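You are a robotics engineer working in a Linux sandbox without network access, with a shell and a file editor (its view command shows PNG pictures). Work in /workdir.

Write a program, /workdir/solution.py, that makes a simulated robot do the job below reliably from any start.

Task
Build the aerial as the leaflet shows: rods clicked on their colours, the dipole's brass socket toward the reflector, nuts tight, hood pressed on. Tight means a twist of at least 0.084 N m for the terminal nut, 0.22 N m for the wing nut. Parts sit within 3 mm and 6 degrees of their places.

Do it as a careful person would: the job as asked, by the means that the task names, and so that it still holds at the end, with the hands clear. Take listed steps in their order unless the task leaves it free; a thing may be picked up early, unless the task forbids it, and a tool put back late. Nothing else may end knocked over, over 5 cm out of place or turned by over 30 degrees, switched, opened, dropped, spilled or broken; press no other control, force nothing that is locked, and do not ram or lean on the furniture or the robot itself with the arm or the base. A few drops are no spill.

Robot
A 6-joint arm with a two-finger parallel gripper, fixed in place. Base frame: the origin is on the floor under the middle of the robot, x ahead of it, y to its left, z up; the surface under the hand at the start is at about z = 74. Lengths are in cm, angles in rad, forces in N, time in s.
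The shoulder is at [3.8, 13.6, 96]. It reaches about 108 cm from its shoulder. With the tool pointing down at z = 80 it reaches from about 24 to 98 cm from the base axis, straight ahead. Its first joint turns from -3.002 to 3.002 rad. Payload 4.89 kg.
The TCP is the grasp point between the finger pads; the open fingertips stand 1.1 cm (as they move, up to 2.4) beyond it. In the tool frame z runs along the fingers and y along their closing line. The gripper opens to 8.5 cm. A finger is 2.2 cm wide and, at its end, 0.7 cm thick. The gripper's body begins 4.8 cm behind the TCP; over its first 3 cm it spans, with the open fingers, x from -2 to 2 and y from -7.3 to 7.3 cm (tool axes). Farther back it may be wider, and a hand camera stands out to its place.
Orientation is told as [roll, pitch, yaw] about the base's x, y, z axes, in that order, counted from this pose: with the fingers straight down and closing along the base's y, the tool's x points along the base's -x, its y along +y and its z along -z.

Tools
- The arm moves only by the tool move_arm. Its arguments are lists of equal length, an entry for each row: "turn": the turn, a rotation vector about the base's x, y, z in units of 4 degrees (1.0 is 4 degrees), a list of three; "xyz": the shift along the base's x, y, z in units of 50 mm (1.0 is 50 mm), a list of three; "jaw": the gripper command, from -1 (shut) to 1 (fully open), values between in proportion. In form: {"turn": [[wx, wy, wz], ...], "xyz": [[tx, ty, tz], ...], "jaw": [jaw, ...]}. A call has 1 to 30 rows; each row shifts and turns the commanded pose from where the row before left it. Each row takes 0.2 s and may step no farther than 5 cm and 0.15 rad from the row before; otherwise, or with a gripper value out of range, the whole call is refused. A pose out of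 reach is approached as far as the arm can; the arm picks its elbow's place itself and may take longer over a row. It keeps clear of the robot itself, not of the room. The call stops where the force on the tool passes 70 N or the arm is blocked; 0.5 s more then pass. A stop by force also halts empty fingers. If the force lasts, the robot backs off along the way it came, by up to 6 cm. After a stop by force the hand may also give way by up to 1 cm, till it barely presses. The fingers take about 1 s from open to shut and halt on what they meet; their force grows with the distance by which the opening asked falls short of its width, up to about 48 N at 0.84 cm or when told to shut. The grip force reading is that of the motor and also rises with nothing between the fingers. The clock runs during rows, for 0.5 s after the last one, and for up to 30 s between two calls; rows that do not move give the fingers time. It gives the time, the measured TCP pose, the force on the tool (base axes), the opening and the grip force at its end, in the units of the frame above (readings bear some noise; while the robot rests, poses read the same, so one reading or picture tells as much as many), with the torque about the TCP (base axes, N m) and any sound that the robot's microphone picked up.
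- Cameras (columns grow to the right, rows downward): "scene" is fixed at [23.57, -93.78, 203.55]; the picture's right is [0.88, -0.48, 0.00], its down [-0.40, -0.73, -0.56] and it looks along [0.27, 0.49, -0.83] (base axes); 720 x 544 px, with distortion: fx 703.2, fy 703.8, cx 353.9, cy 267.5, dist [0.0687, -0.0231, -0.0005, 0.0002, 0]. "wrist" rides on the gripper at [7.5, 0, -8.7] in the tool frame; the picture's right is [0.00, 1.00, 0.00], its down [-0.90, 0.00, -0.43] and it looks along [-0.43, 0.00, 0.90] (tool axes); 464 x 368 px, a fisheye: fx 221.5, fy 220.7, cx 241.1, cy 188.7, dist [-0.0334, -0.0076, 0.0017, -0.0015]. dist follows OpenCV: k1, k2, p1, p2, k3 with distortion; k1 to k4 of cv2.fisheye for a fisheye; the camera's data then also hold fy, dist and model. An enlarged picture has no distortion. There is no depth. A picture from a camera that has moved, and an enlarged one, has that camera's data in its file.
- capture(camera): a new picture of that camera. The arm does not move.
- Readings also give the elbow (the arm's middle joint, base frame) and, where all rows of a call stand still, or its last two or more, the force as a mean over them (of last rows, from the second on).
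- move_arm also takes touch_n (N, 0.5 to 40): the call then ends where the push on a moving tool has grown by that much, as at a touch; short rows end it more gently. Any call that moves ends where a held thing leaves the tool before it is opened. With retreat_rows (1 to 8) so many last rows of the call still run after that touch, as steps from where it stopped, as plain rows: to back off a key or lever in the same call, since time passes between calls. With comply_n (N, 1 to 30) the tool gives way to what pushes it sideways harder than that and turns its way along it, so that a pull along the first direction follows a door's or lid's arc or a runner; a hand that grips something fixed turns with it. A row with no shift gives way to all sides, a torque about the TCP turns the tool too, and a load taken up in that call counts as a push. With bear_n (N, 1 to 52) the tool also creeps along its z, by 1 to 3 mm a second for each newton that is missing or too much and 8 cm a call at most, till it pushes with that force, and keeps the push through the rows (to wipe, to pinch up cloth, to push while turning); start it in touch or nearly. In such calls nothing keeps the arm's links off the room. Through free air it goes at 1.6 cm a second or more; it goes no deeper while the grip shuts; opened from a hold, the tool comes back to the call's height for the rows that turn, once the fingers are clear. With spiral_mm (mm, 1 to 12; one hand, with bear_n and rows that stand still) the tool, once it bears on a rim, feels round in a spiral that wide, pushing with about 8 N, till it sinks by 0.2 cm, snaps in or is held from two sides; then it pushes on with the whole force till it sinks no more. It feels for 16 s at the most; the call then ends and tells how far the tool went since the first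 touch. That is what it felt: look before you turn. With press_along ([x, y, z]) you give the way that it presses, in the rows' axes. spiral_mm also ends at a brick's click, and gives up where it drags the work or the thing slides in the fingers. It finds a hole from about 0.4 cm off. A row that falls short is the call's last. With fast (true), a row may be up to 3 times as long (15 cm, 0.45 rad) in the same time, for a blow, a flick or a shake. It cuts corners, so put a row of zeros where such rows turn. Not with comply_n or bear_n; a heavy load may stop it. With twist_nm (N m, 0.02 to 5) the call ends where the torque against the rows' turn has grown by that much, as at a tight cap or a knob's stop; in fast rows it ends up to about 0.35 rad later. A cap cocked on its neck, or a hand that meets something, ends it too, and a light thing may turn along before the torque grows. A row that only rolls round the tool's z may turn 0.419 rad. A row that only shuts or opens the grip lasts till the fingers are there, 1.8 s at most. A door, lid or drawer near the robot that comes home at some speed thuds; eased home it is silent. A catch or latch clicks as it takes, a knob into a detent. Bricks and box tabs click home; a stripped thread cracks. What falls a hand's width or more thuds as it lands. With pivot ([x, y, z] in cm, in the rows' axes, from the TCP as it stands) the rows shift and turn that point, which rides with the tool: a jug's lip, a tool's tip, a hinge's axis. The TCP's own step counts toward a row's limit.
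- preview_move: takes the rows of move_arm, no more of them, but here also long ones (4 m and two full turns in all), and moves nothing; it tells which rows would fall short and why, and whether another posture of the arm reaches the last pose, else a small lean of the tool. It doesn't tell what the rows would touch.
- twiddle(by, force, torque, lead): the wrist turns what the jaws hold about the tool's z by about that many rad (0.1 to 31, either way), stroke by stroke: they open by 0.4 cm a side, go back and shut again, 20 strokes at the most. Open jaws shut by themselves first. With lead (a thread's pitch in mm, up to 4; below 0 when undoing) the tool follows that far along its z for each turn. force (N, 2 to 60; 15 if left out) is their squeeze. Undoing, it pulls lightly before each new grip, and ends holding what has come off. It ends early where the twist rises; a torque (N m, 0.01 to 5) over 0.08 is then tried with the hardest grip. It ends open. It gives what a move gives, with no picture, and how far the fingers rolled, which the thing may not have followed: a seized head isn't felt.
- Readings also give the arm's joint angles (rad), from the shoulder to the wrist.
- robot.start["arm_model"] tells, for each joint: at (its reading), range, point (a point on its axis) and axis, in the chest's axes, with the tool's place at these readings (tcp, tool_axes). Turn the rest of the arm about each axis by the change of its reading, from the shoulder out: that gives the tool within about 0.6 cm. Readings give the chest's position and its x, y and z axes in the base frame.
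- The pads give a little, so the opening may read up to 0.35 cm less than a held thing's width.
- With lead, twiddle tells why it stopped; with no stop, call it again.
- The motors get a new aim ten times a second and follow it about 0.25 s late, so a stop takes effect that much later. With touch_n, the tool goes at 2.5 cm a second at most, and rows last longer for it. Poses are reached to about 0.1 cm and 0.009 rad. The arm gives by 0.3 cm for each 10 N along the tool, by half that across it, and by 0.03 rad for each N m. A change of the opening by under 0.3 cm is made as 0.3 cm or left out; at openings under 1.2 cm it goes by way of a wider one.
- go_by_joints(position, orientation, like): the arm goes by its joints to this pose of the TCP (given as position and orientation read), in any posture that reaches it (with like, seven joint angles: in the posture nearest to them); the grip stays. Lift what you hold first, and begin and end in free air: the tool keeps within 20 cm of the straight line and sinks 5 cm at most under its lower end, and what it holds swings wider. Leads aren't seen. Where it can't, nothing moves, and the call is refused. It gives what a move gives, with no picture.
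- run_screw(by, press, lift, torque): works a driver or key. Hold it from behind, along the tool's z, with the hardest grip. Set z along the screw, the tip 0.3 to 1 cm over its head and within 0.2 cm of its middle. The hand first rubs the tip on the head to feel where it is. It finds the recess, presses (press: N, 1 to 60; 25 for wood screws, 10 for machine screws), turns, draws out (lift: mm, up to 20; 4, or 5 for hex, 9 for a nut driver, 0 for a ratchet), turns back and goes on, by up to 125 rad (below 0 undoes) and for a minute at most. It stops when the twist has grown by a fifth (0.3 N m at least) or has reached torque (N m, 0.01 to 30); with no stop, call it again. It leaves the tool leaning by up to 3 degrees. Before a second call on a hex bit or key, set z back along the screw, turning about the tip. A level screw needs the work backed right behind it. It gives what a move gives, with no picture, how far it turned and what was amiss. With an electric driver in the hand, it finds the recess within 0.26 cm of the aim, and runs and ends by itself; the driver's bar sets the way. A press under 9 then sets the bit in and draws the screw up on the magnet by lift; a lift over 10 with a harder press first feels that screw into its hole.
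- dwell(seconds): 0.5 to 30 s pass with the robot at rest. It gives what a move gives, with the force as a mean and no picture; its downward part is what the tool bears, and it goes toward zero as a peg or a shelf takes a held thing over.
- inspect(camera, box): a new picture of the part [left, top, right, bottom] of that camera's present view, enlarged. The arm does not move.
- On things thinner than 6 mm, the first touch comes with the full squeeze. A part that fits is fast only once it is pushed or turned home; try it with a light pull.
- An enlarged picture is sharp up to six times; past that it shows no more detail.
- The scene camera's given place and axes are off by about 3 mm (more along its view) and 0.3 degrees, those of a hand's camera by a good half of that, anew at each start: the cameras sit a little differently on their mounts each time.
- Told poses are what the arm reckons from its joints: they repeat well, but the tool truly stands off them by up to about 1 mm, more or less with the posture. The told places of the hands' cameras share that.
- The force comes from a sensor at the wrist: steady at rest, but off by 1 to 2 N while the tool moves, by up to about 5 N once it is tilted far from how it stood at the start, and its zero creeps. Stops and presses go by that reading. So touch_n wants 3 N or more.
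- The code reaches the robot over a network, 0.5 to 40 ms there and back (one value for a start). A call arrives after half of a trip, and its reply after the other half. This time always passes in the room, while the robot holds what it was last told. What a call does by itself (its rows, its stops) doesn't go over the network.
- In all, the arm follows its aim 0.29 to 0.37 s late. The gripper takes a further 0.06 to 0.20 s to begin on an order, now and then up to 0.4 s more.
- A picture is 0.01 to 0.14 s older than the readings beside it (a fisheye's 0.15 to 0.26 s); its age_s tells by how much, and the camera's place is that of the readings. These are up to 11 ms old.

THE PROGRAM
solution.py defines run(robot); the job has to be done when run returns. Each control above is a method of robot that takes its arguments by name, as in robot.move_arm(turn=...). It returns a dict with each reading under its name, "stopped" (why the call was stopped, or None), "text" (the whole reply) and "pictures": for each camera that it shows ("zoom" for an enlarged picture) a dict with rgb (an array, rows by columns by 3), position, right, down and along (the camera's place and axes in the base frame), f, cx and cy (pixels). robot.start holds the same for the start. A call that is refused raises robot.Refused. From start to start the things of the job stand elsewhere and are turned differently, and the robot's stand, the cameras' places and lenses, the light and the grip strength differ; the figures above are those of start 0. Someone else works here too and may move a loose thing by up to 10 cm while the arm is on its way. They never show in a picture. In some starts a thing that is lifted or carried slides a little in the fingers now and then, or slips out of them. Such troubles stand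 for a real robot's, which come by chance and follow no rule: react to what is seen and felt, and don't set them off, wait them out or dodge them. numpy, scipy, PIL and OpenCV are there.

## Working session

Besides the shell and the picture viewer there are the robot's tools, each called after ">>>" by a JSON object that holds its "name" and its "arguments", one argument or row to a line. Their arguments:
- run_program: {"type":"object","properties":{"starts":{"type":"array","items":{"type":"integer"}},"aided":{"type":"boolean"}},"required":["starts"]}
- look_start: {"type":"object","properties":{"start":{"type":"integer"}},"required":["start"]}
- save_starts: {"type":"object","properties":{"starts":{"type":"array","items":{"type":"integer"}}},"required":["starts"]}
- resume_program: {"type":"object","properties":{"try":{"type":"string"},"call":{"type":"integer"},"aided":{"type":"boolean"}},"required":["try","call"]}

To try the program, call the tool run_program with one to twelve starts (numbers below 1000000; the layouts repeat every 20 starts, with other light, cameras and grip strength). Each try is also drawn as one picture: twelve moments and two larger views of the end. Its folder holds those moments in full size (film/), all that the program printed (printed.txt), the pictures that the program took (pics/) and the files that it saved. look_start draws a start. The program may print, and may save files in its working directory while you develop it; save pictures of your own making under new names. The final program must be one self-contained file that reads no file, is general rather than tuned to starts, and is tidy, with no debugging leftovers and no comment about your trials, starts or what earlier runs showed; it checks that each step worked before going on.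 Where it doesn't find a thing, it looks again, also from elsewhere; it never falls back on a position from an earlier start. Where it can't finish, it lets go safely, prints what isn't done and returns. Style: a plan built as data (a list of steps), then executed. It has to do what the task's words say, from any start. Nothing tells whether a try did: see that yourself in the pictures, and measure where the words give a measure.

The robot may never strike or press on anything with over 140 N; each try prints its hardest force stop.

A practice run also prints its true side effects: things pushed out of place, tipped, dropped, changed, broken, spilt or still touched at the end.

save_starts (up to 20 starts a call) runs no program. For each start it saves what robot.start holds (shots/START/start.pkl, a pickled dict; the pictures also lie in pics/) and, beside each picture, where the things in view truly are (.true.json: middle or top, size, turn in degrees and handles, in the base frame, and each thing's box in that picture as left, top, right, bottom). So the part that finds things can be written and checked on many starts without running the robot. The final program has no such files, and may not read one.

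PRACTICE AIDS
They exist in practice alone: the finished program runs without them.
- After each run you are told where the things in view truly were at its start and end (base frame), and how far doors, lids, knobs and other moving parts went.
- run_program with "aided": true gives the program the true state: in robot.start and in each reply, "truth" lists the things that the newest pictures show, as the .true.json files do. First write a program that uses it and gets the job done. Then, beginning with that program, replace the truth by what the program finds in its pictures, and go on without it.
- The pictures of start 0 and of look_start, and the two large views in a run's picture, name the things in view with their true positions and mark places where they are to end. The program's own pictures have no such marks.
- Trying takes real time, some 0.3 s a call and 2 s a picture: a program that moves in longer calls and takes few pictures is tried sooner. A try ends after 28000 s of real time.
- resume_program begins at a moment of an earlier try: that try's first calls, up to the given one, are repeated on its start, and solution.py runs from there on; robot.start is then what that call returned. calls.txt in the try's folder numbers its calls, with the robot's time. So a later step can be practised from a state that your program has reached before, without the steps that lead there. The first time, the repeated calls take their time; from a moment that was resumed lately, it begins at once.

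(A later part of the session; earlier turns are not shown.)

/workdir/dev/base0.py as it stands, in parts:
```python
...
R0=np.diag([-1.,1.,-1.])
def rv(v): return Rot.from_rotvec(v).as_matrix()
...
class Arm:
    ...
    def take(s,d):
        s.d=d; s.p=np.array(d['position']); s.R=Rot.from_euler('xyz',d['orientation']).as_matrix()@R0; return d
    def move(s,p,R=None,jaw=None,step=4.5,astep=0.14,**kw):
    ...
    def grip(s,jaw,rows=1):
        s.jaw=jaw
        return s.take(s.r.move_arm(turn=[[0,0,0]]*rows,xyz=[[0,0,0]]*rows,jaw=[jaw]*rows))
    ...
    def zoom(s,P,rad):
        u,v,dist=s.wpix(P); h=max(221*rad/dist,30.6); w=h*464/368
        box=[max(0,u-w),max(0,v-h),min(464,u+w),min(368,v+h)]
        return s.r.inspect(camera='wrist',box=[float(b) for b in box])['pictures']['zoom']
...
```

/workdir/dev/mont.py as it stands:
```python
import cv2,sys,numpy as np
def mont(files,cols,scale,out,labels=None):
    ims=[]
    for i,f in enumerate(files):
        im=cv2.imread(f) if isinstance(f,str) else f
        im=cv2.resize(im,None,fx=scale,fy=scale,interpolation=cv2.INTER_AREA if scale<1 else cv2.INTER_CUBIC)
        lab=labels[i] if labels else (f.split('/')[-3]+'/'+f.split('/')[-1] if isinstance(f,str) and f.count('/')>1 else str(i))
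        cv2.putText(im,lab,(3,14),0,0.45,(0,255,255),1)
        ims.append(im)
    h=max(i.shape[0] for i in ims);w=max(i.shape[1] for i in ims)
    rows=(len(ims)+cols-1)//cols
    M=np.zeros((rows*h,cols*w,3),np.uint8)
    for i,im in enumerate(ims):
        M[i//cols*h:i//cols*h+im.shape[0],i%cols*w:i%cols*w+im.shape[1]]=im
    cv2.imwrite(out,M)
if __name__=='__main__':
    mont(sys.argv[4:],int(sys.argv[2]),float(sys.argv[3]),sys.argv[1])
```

View /workdir/tmp/m1.png

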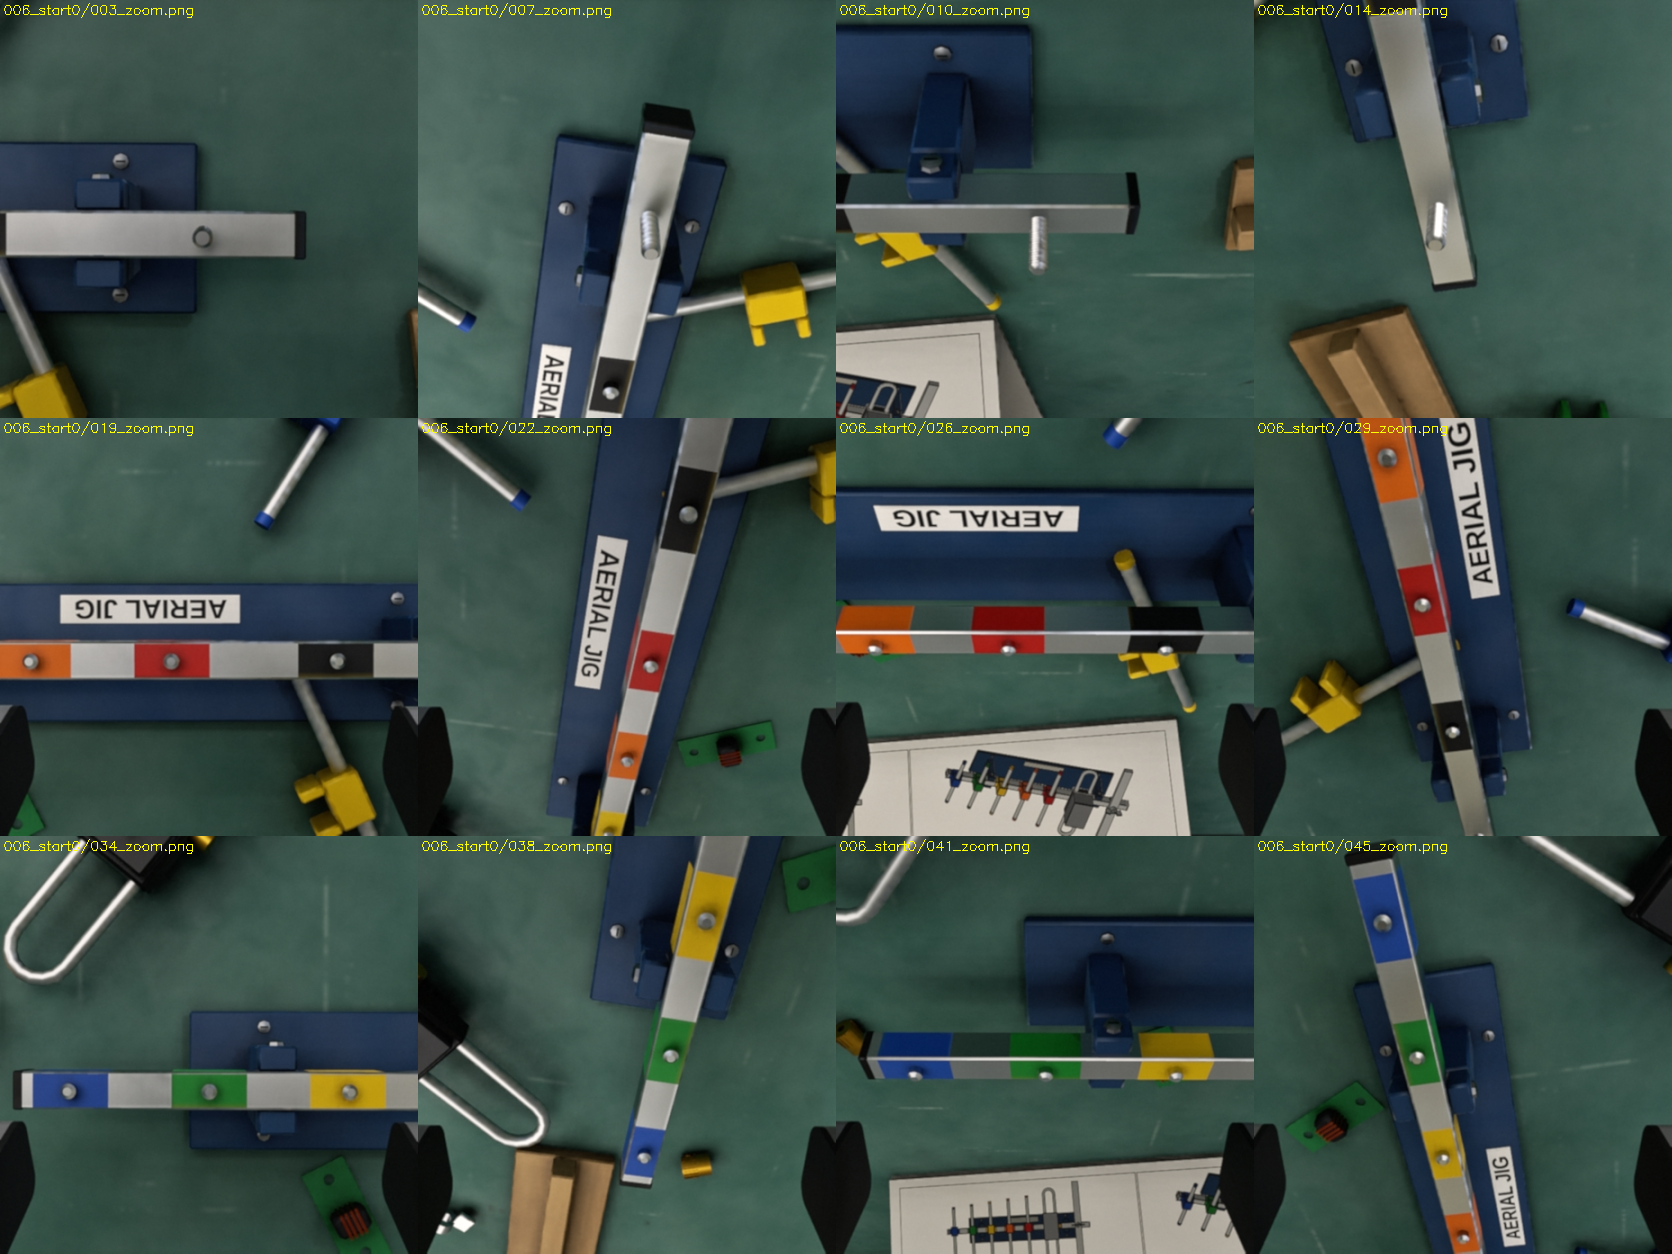

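View /workdir/tmp/m2.png

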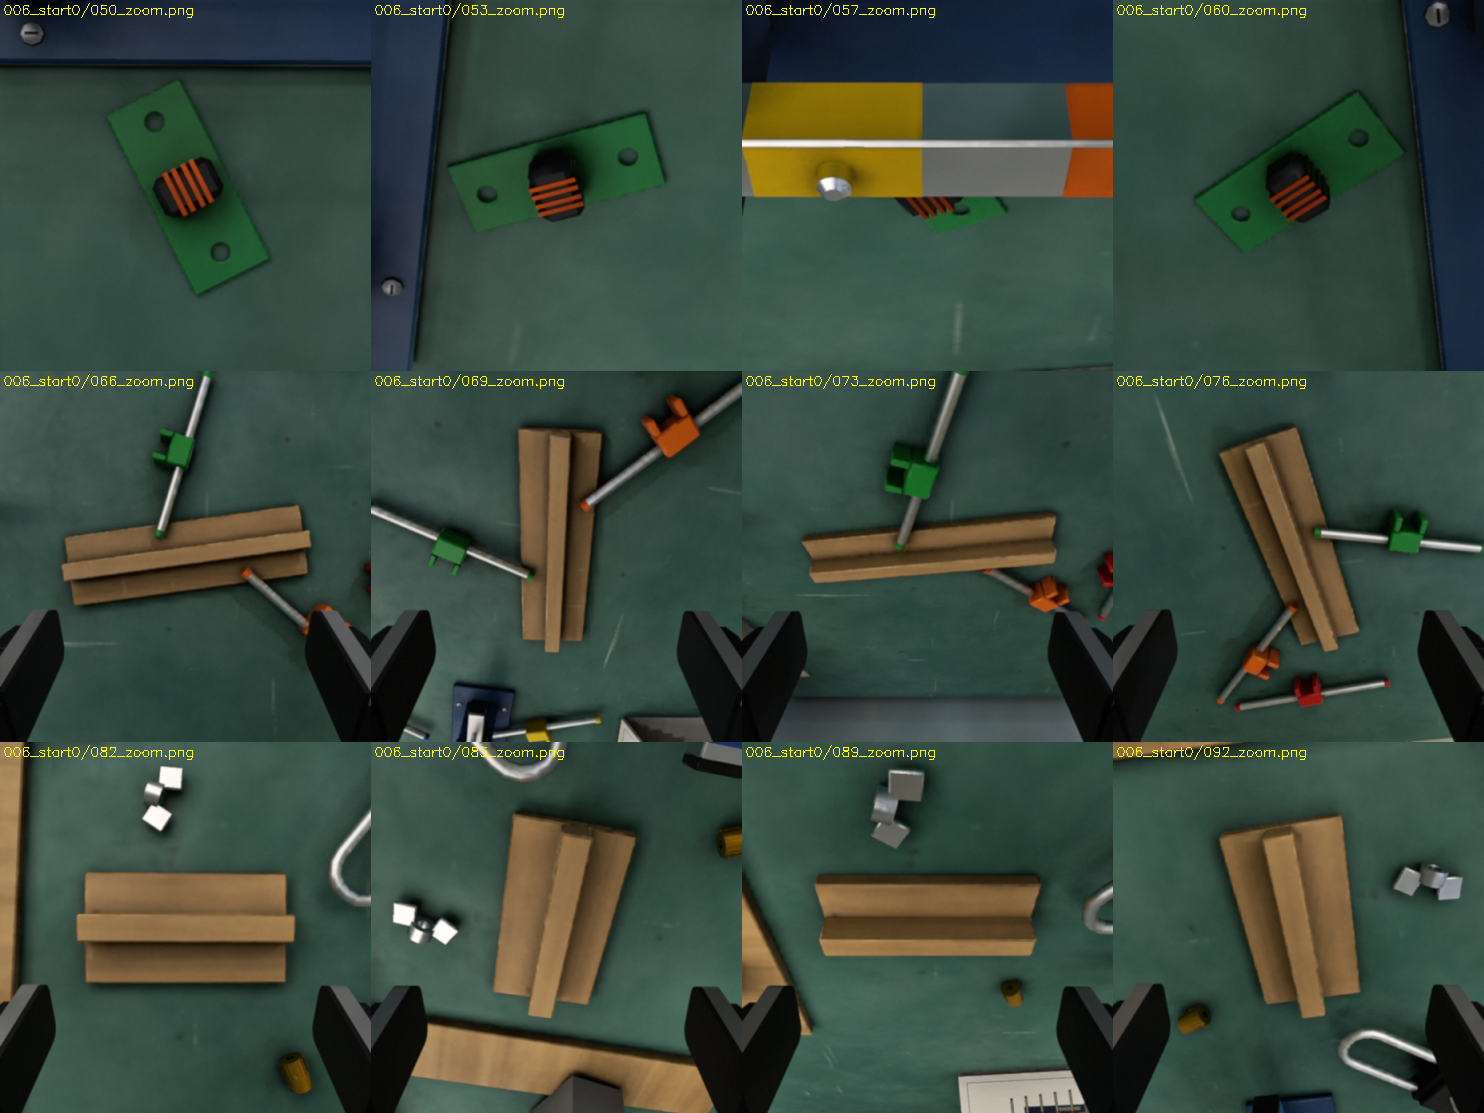

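View /workdir/tmp/m3.png

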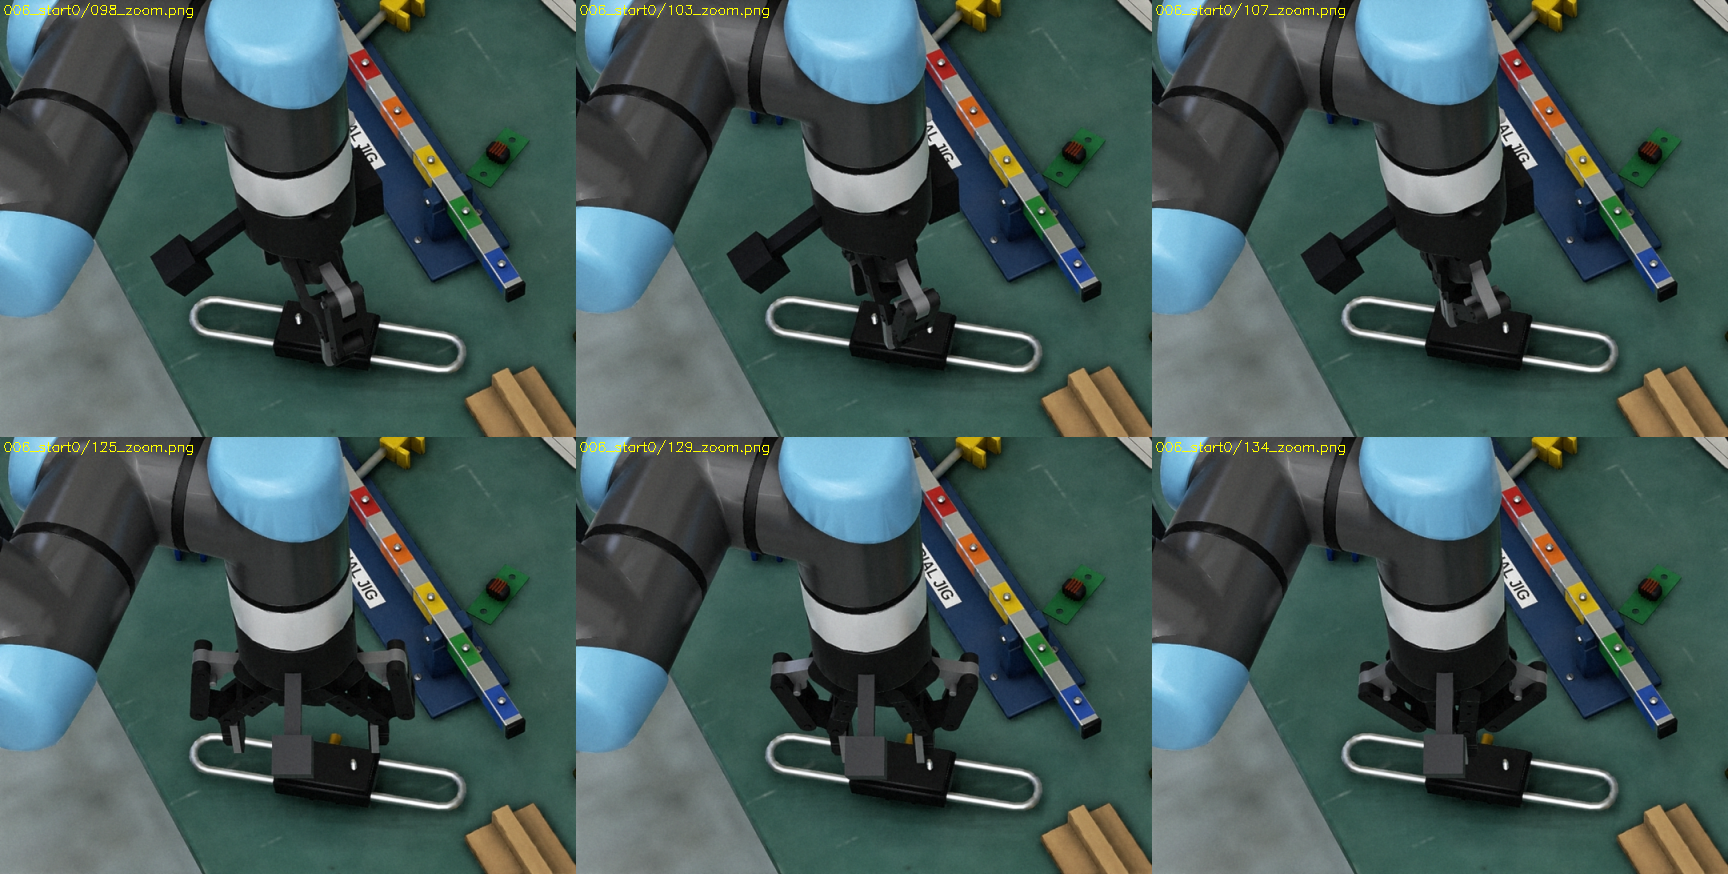

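```bash
cd /workdir; cat dev/base0.py > solution.py; cat >> solution.py <<'EOF'
def spix(cam,P):
    d=np.array(P)-cam['position']; z=d@cam['along']
    return cam['cx']+cam['f']*(d@cam['right'])/z, cam['cy']+cam['f']*(d@cam['down'])/z, z
def run(robot):
    a=Arm(robot)
    sc=robot.start['pictures']['scene']
    def szoom(P,rad):
        u,v,z=spix(sc,P); h=sc['f']*rad/z
        return robot.inspect(camera='scene',box=[float(x) for x in (u-h*1.3,v-h,u+h*1.3,v+h)])
    log=[]
    P=np.array([55,-45,105.])
    v=P-sc['position']; v/=np.linalg.norm(v)
    z=np.array([0,0,-1.]); z-=v*(v@z); z/=np.linalg.norm(z)
    a.move(P,R0)
    for nm,R in (('side',np.c_[np.cross(v,z),v,z]),('front',np.c_[-v,np.cross(z,-v),z])):
        for jaw in (1,0,-1):
            a.move(P,R); d=a.grip(jaw,3)
            szoom(P-z*7,11)
            log.append((nm,d['position'],d['orientation'],d['opening'],d['joint angles']))
    json.dump(log,open('log.json','w'))
    print(log)
    a.move([50,-10,95],R0,jaw=1)
    a.move([66,-12,92],rv([0,-0.6,0])@R0)
    robot.capture(camera='wrist')
    # finger tip depth against the table at several openings
    a.move([50,-10,95],R0)
    a.move([50,-7,80],R0)
    for jaw in (1,0.5,0,-0.5,-0.8,-1):
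        a.grip(jaw,3)
        a.move([50,-7,77.2],R0)
        d=a.move([50,-7,74.5],R0,touch_n=4,step=0.15)
        print(jaw,d['opening'],d['position'],d['wrist_force'],d['t'])
        d=a.take(robot.dwell(seconds=0.5)); print('   ',d['position'],d['wrist_force'])
        a.move([50,-7,78],R0); print(a.p)
EOF
cat > dev/meas.py <<'EOF'
import json,cv2,numpy as np,glob
from scipy.spatial.transform import Rotation as Rot
def load(f):
    c=json.load(open(f[:-4]+'.json'))
    for k in ('position','right','down','along'): c[k]=np.array(c[k])
    c['bgr']=cv2.imread(f); c['rgb']=c['bgr'][:,:,::-1].copy(); return c
def proj(c,P):
    d=np.asarray(P)-c['position']; z=d@c['along']
    return np.stack([c['cx']+c['f']*(d@c['right'])/z,c['cy']+c['f']*(d@c['down'])/z],-1)
def ortho(c,o,ex,ey,xr,yr,s,grid=1.0,gamma=1.0):
    xs=np.arange(xr[0],xr[1],1/s); ys=np.arange(yr[1],yr[0],-1/s)
    P=np.asarray(o)+xs[None,:,None]*np.asarray(ex)+ys[:,None,None]*np.asarray(ey)
    uv=proj(c,P).astype(np.float32)
    im=cv2.remap(c['bgr'],uv[...,0],uv[...,1],cv2.INTER_CUBIC)
    im=(255*(im/255.)**gamma).astype(np.uint8)
    ov=im.copy()
    for x in np.arange(np.ceil(xr[0]/grid)*grid,xr[1],grid):
        u=int(round((x-xr[0])*s)); cv2.line(ov,(u,0),(u,im.shape[0]),(0,255,255),1); cv2.putText(im,'%g'%round(x,2),(u+1,im.shape[0]-3),0,0.38,(0,255,255),1)
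    for y in np.arange(np.ceil(yr[0]/grid)*grid,yr[1],grid):
        u=int(round((yr[1]-y)*s)); cv2.line(ov,(0,u),(im.shape[1],u),(0,255,255),1); cv2.putText(im,'%g'%round(y,2),(1,u-2),0,0.38,(0,255,255),1)
    return cv2.addWeighted(im,0.7,ov,0.3,0)
def tri(obs):
    A=np.zeros((3,3));b=np.zeros(3);L=[]
    for c,(u,v) in obs:
        d=c['along']+c['right']*(u-c['cx'])/c['f']+c['down']*(v-c['cy'])/c['f']; d/=np.linalg.norm(d)
        M=np.eye(3)-np.outer(d,d); A+=M; b+=M@c['position']; L.append((M,c['position']))
    X=np.linalg.solve(A,b); return X,[round(float(np.linalg.norm(M@(X-p))),3) for M,p in L]
EOF
```

```text
(no output)
```

>>> {"name": "run_program", "arguments": {
  "starts": [0]
}}

```text
start 0: the program ran to its end; ended at 75 s after 54 calls; force stops 0; side effects: none; picture: runs/007_start0/film.png
truly, at the start (base frame, cm): reflector bar middle [51.2, -50.9, 75.0], turned -173.0 degrees; balun board middle [73.3, -10.9, 74.6], turned -63.0 degrees; wing nut middle [55.7, -36.3, 74.7], turned 161.0 degrees; folded dipole middle [53.4, -20.0, 76.1], turned -129.0 degrees; terminal nut middle [80.7, -59.1, 74.6], turned -151.0 degrees; terminal nut middle [70.7, -29.0, 74.6], turned -158.0 degrees; weather hood middle [66.8, -51.0, 76.1], turned 162.0 degrees; director rod middle [73.0, 49.0, 75.0], turned 93.0 degrees; director rod middle [77.2, 43.6, 75.0], turned 49.0 degrees; director rod middle [73.6, 6.1, 75.0], turned 92.0 degrees; director rod middle [62.3, 30.6, 75.0], turned 163.0 degrees; director rod middle [53.7, 5.4, 75.0], turned 56.0 degrees; long batten middle [71.2, 31.7, 75.2], turned -82.0 degrees
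truly, at the end (base frame, cm): reflector bar middle [51.2, -50.9, 75.0], turned -173.0 degrees; balun board middle [73.3, -10.9, 74.6], turned -63.0 degrees; wing nut middle [55.7, -36.3, 74.7], turned 161.0 degrees; folded dipole middle [53.4, -20.0, 76.1], turned -129.0 degrees; terminal nut middle [80.7, -59.1, 74.6], turned -151.0 degrees; terminal nut middle [70.7, -29.0, 74.6], turned -158.0 degrees; weather hood middle [66.8, -51.0, 76.1], turned 162.0 degrees; director rod middle [73.0, 49.0, 75.0], turned 93.0 degrees; director rod middle [77.2, 43.6, 75.0], turned 49.0 degrees; director rod middle [73.6, 6.1, 75.0], turned 92.0 degrees; director rod middle [62.3, 30.6, 75.0], turned 163.0 degrees; director rod middle [53.7, 5.4, 75.0], turned 56.0 degrees; short batten middle [62.8, -35.0, 75.2], turned -90.0 degrees; narrow board middle [64.2, -47.2, 74.4], turned -93.0 degrees; long batten middle [71.2, 31.7, 75.2], turned -82.0 degrees
4]
elbow: [19.99, -6.21, 135.61]
joints allow a turn about the tool's z of: [3.491, -2.443]
chest position: [-0.01, 0.0, 96.0]
chest axes: [[1.0, 0.0, 0.0], [0.0, 1.0, 0.0], [0.0, 0.0, 1.0]]
stopped in row 9: the force on the tool changed by as much as was asked; the commanded pose now lies on the row's line, as far along as the tool got
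0 4.32 [50.01, -7.0, 76.2] [0.2, -0.7, 1.0] 53.0
    [50.01, -7.0, 76.2] [0.0, -0.7, 0.9]
[49.99 -7.   77.99]
STOP t: 59.9
position: [50.03, -6.99, 76.42]
orientation: [0.002, 0.0, 0.0]
wrist_force: [-0.1, -0.2, 1.3]
moment: [0.01, -0.01, 0.0]
opening: 2.12
grasp_force: 0.1
joint angles: [-0.464, 0.363, 0.0, 2.318, 2.681, 1.569, -0.464]
elbow: [19.8, -6.11, 135.71]
joints allow a turn about the tool's z of: [3.491, -2.443]
chest position: [-0.01, 0.0, 96.0]
chest axes: [[1.0, 0.0, 0.0], [0.0, 1.0, 0.0], [0.0, 0.0, 1.0]]
stopped in row 8: the force on the tool changed by as much as was asked; the commanded pose now lies on the row's line, as far along as the tool got
-0.5 2.12 [50.03, -6.99, 76.42] [-0.1, -0.2, 1.3] 59.9
    [50.03, -6.99, 76.43] [0.0, 0.1, 1.2]
[49.98 -7.05 77.99]
STOP t: 66.2
position: [50.03, -7.0, 76.45]
orientation: [-0.005, 0.004, 0.0]
wrist_force: [-0.1, -0.6, 0.7]
moment: [0.08, -0.03, 0.03]
opening: 0.79
grasp_force: 0.0
joint angles: [-0.459, 0.363, 0.0, 2.316, 2.679, 1.578, -0.459]
elbow: [19.81, -6.09, 135.7]
joints allow a turn about the tool's z of: [3.491, -2.443]
chest position: [-0.01, 0.0, 96.0]
chest axes: [[1.0, 0.0, 0.0], [0.0, 1.0, 0.0], [0.0, 0.0, 1.0]]
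stopped in row 8: the force on the tool changed by as much as was asked; the commanded pose now lies on the row's line, as far along as the tool got
-0.8 0.79 [50.03, -7.0, 76.45] [-0.1, -0.6, 0.7] 66.2
    [50.03, -7.0, 76.45] [-0.3, -0.6, 0.6]
[50.02 -6.96 77.98]
STOP t: 72.9
position: [49.96, -6.98, 76.39]
orientation: [0.002, -0.002, 0.0]
wrist_force: [-0.1, -0.3, 0.8]
moment: [0.04, -0.03, 0.01]
opening: 0.0
grasp_force: 36.2
joint angles: [-0.464, 0.363, 0.0, 2.32, 2.683, 1.569, -0.464]
elbow: [19.8, -6.09, 135.7]
joints allow a turn about the tool's z of: [3.491, -2.443]
chest position: [-0.01, 0.0, 96.0]
chest axes: [[1.0, 0.0, 0.0], [0.0, 1.0, 0.0], [0.0, 0.0, 1.0]]
stopped in row 9: the force on the tool changed by as much as was asked; the commanded pose now lies on the row's line, as far along as the tool got
-1 0.0 [49.96, -6.98, 76.39] [-0.1, -0.3, 0.8] 72.9
    [49.96, -6.98, 76.39] [-0.1, -0.5, 0.7]
[50.03 -7.04 77.96]
```

```bash
cd /workdir; grep -E '^(1|0.5|0|-0.5|-0.8|-1) ' runs/007_start0/printed.txt; ls runs/007_start0; python3 - <<'EOF'
import sys; sys.path.insert(0,'dev')
from meas import *; from mont import mont
log=json.load(open('runs/007_start0/log.json'))
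F=sorted(glob.glob('runs/007_start0/pics/*zoom.png'))
ims=[]
for f,(nm,p,o,op,q) in zip(F,log):
    R=Rot.from_euler('xyz',o).as_matrix()@np.diag([-1,1,-1.])
    ex=R[:,0] if nm=='side' else R[:,1]
    ims.append(ortho(load(f),p,ex,R[:,2],(-12,12) if nm=='side' else (-8,8),(-18,3),28,gamma=0.45))
mont([ims[0],ims[2]],2,1,'tmp/m1.png'); mont(ims[3:],3,1,'tmp/m2.png')
EOF
```

```text
1 8.53 [50.04, -6.99, 75.11] [-0.3, -0.8, 1.3] 38.6
0.5 6.41 [49.98, -6.97, 75.79] [-0.1, 0.4, 1.7] 46.2
0 4.32 [50.01, -7.0, 76.2] [0.2, -0.7, 1.0] 53.0
-0.5 2.12 [50.03, -6.99, 76.42] [-0.1, -0.2, 1.3] 59.9
-0.8 0.79 [50.03, -7.0, 76.45] [-0.1, -0.6, 0.7] 66.2
-1 0.0 [49.96, -6.98, 76.39] [-0.1, -0.3, 0.8] 72.9
calls.txt
film
film.png
log.json
pics
printed.txt
solution.py
```

View /workdir/tmp/m1.png

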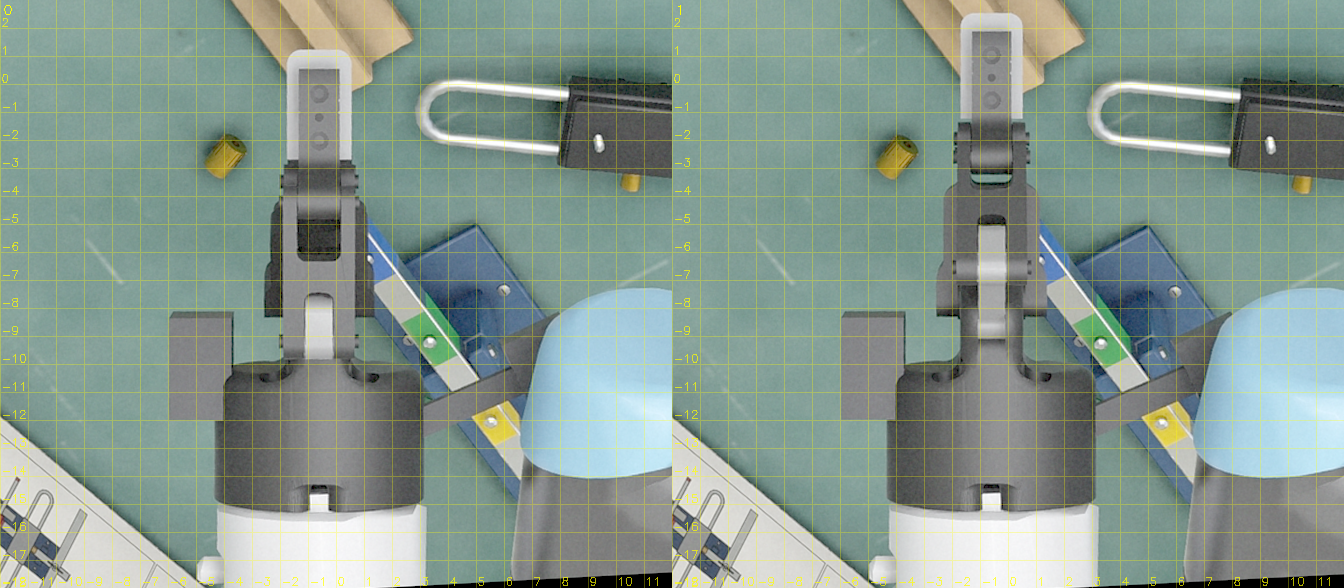

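View /workdir/tmp/m2.png

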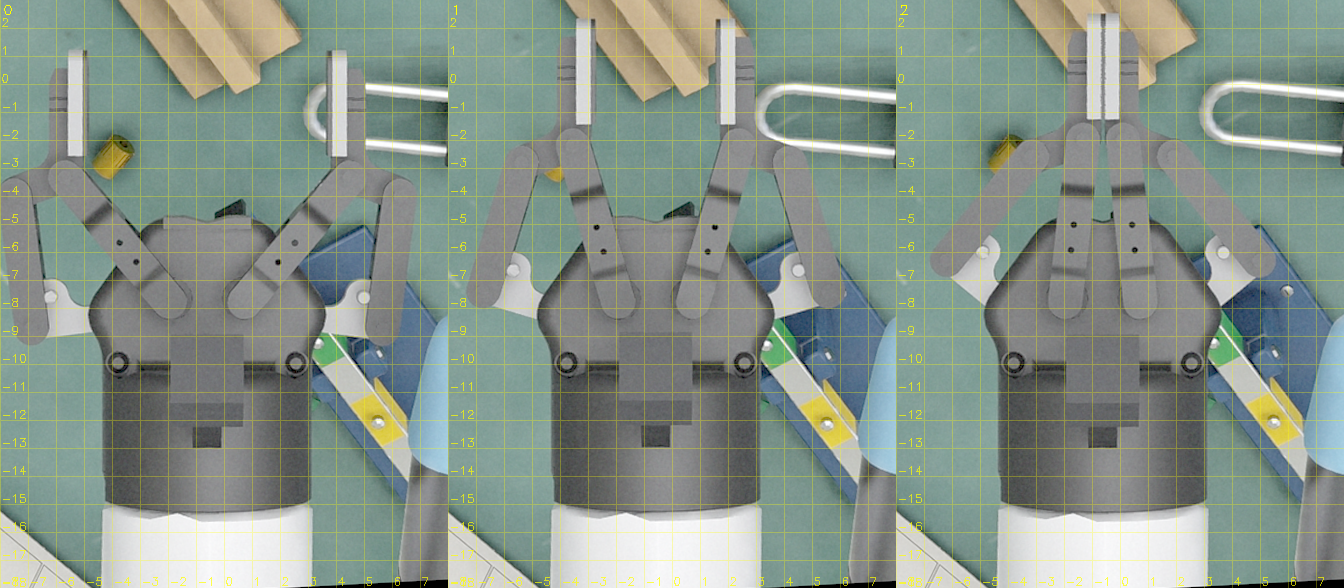

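```bash
cd /workdir
python3 - <<'EOF'
import sys; sys.path.insert(0,'dev')
from meas import *; from mont import mont
L=lambda n:load(f'runs/006_start0/pics/{n:03d}_zoom.png')
def o(n,u,v):
    order=[3,7,10,14,19,22,26,29,34,38,41,45]; i=order.index(n)
    return L(n),((u-418*(i%4))/0.9,(v-418*(i//4))/0.9)
print('stud top',tri([o(3,203,238),o(7,650,252),o(10,1038,268),o(14,1435,243)]))
print('black',tri([o(19,337,661),o(22,688,515),o(26,1165,652),o(29,1452,732),o(7,611,394)]))
print('red',tri([o(19,172,661),o(22,651,667),o(26,1008,652),o(29,1422,606)]))
print('orange',tri([o(19,31,661),o(22,627,761),o(26,875,652),o(29,1387,459),o(45,1463,1238)]))
print('yellow',tri([o(34,349,1093),o(38,705,921),o(41,1176,1078),o(45,1443,1159)]))
print('green',tri([o(34,209,1092),o(38,670,1056),o(41,1045,1078),o(45,1416,1058)]))
print('blue',tri([o(34,69,1091),o(38,644,1158),o(41,914,1077),o(45,1383,924)]))
print('band corner',tri([o(19,208,645),o(22,639,632),o(26,1044,635),o(29,1447,631)]))
print('screw',tri([o(3,120,161),o(7,566,209),o(10,942,54),o(14,1499,44)]))
print('cheek',tri([o(3,124,180),o(10,950,176)]))
EOF
```

```text
stud top (array([66.27300882, 12.72647886, 81.77529145]), [0.06, 0.07, 0.093, 0.077])
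black (array([66.29931622,  4.90624685, 80.3255363 ]), [0.071, 0.038, 0.043, 0.054, 0.055])
red (array([66.29683876, -1.54235796, 80.29258345]), [0.039, 0.031, 0.053, 0.042])
orange (array([66.28865541, -7.01970053, 80.27141205]), [0.012, 0.062, 0.05, 0.028, 0.08])
yellow (array([ 66.32443873, -12.58480927,  80.32178633]), [0.09, 0.102, 0.02, 0.034])
green (array([ 66.31220828, -18.06407651,  80.32742046]), [0.056, 0.108, 0.043, 0.062])
blue (array([ 66.26873043, -23.53162799,  80.32596001]), [0.06, 0.062, 0.073, 0.061])
band corner (array([65.61202629, -0.11414521, 79.98189983]), [0.117, 0.11, 0.073, 0.053])
screw (array([63.54596135,  9.34722206, 74.6290782 ]), [0.054, 0.044, 0.071, 0.064])
cheek (array([64.53793006, 10.02915968, 79.33806468]), [0.084, 0.084])
```

```bash
cd /workdir; python3 - <<'EOF'
import sys; sys.path.insert(0,'dev')
from meas import *; from mont import mont
L=lambda n,r=6:load(f'runs/{r:03d}_start0/pics/{n:03d}_zoom.png')
ex=np.array([0,-1.,0]);ey=np.array([1.,0,0]);ez=np.array([0,0,1.])
O=np.array([66.3,4.93,74.])
ims=[ortho(L(3),O+6*ez,ex,ey,(-12,0),(-3,3),50,gamma=.7),ortho(L(3),O+.6*ez,ex,ey,(-9,3),(-4.5,4.5),50,gamma=.6),
 ortho(L(34),O+6*ez,ex,ey,(18,31),(-2.5,2.5),50,gamma=.7),ortho(L(34),O+.6*ez,ex,ey,(16,28),(-4.5,4.5),50,gamma=.6),
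 ortho(L(10),O-0.0*ey,ex,ez,(-12,0),(2,9),50,gamma=.7),ortho(L(10),O-1.7*ey,ex,ez,(-9,0),(0,7),50,gamma=.5)]
mont(ims,2,1,'tmp/m1.png')
EOF
```

```text
(no output)
```

View /workdir/tmp/m1.png

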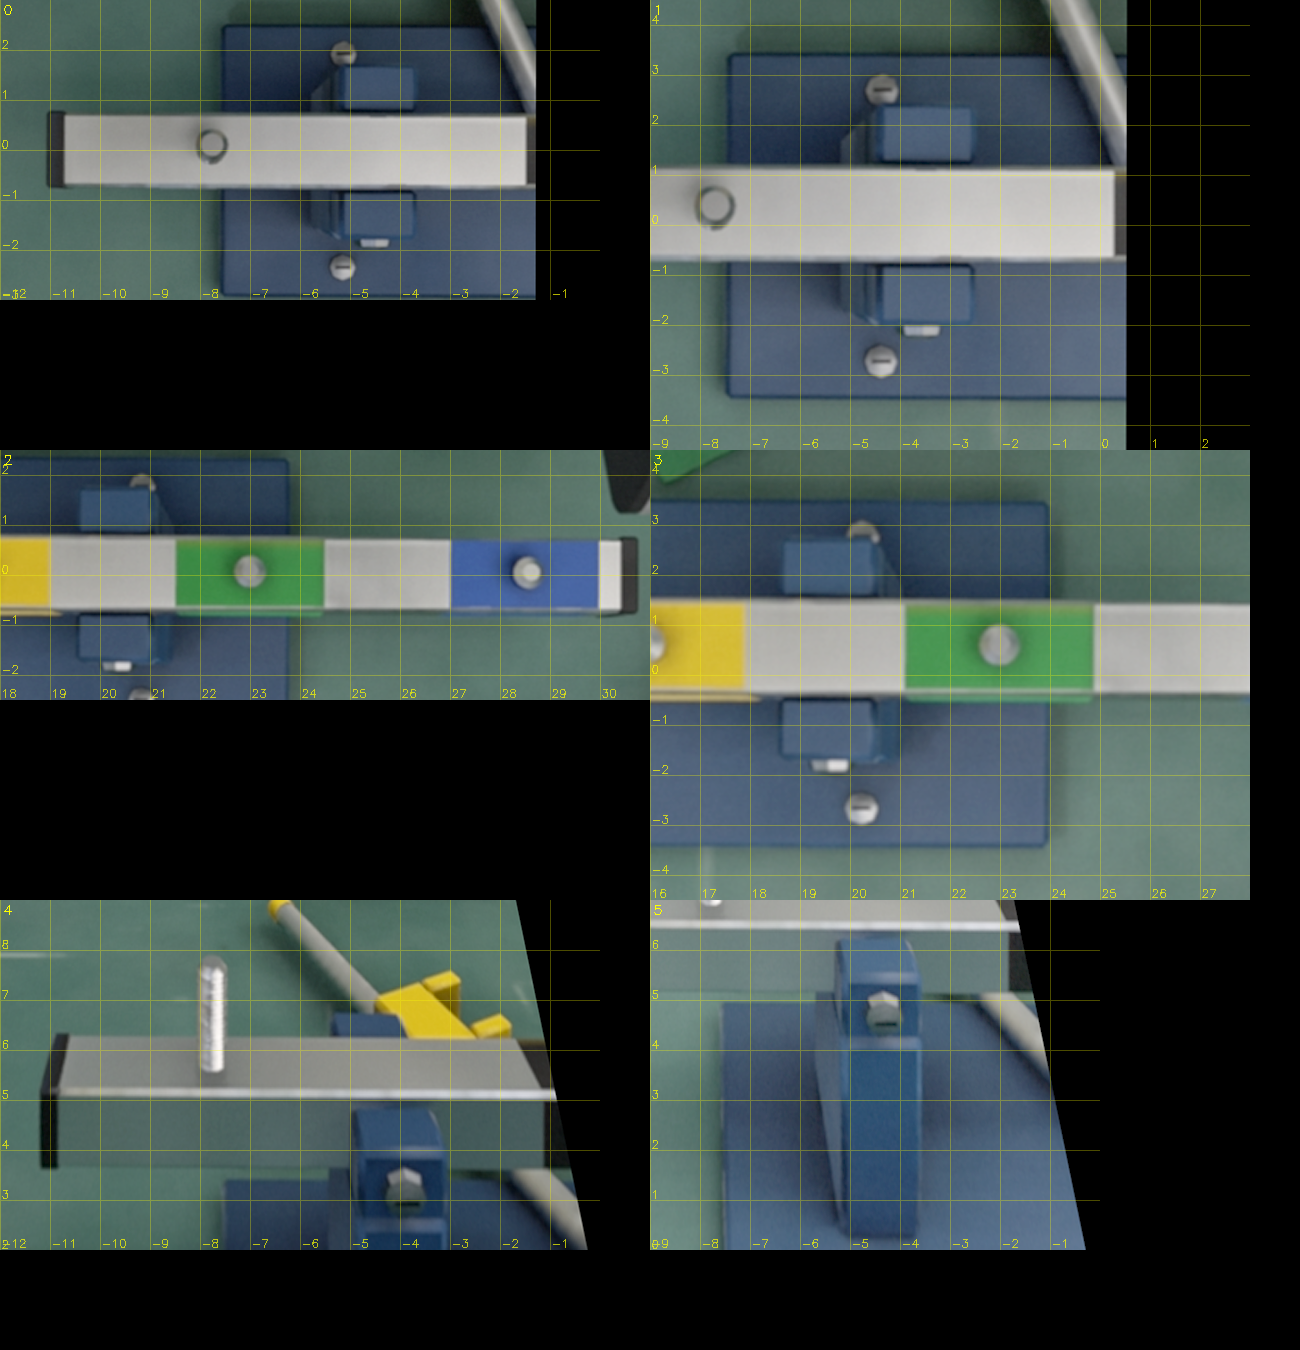

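```bash
cd /workdir; python3 - <<'EOF'
import sys; sys.path.insert(0,'dev')
from meas import *; from mont import mont
L=lambda n,r=5:load(f'runs/{r:03d}_start0/pics/{n:03d}_zoom.png')
ez=np.array([0,0,1.])
def fr(a): a=np.radians(a); return np.array([np.cos(a),np.sin(a),0]),np.array([-np.sin(a),np.cos(a),0])
ims=[]
ex,ey=fr(161); ims.append(ortho(L(5),[55.7,-36.3,74.85],ex,ey,(-2.2,2.2),(-1.5,1.5),110,grid=.5,gamma=.7))
ex,ey=fr(-158); ims.append(ortho(L(20),[70.7,-29,74.65],ex,ey,(-2.2,2.2),(-1.5,1.5),110,grid=.5,gamma=.6))
ex,ey=fr(56); ims.append(ortho(L(51),[53.7,5.4,75.9],ex,ey,(-2.2,2.2),(-1.8,1.8),100,grid=.5,gamma=.6))
ex,ey=fr(-63); ims.append(ortho(L(50,6),[73.3,-10.9,74.16],ey,-ex,(-3.3,3.3),(-2,2),72,grid=.5,gamma=.6))
ex,ey=fr(-173); ims.append(ortho(L(67),[51.2,-50.9,76],ey,-ex,(-2.2,2.2),(-1.5,1.5),110,grid=.5,gamma=.7))
ims.append(ortho(L(74),np.array([51.2,-50.9,74])+0.9*ex,ey,ez,(-2.2,2.2),(-.5,2.5),110,grid=.5,gamma=.6))
mont(ims,3,1,'tmp/m1.png')
ims=[]
ex,ey=fr(-129)
ims.append(ortho(L(36),[53.4,-20,77.2],ey,-ex,(-4.5,4.5),(-3.2,3.2),70,gamma=.4))
ims.append(ortho(L(36),[53.4,-20,76],ey,-ex,(-11.5,11.5),(-3.2,3.2),30,gamma=.6))
ims.append(ortho(L(39),np.array([53.4,-20,74])+3.7*ey,ex,ez,(-4.5,4.5),(-.5,5),70,gamma=.35))
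ims.append(ortho(L(46),np.array([53.4,-20,74])+2.6*ex,ey,ez,(-4.5,4.5),(-.5,5),70,gamma=.35))
mont(ims,2,1,'tmp/m2.png')
def o(n,u,v):
    order=[36,39,43,46]; i=order.index(n)
    return L(n),((u-464*(i%4)),(v-928))
s1=tri([o(36,255,1113),o(39,717,1219),o(43,1187,1157),o(46,1582,1167)]);s2=tri([o(36,188,1195),o(39,650,1170),o(43,1122,1213),o(46,1673,1204)])
print(s1,s2,np.linalg.norm(s1[0]-s2[0]))
print('socket',tri([o(36,278,1198),o(39,744,1133)]))
EOF
```

```text
(array([ 53.33849123, -19.95443685,  77.72948262]), [1.982, 1.62, 1.509, 2.069]) (array([ 52.69347558, -20.81210808,  78.75039946]), [2.201, 2.145, 1.054, 1.323]) 1.4811874751039018
socket (array([ 55.06040321, -18.03067637,  76.27573144]), [0.011, 0.011])
```

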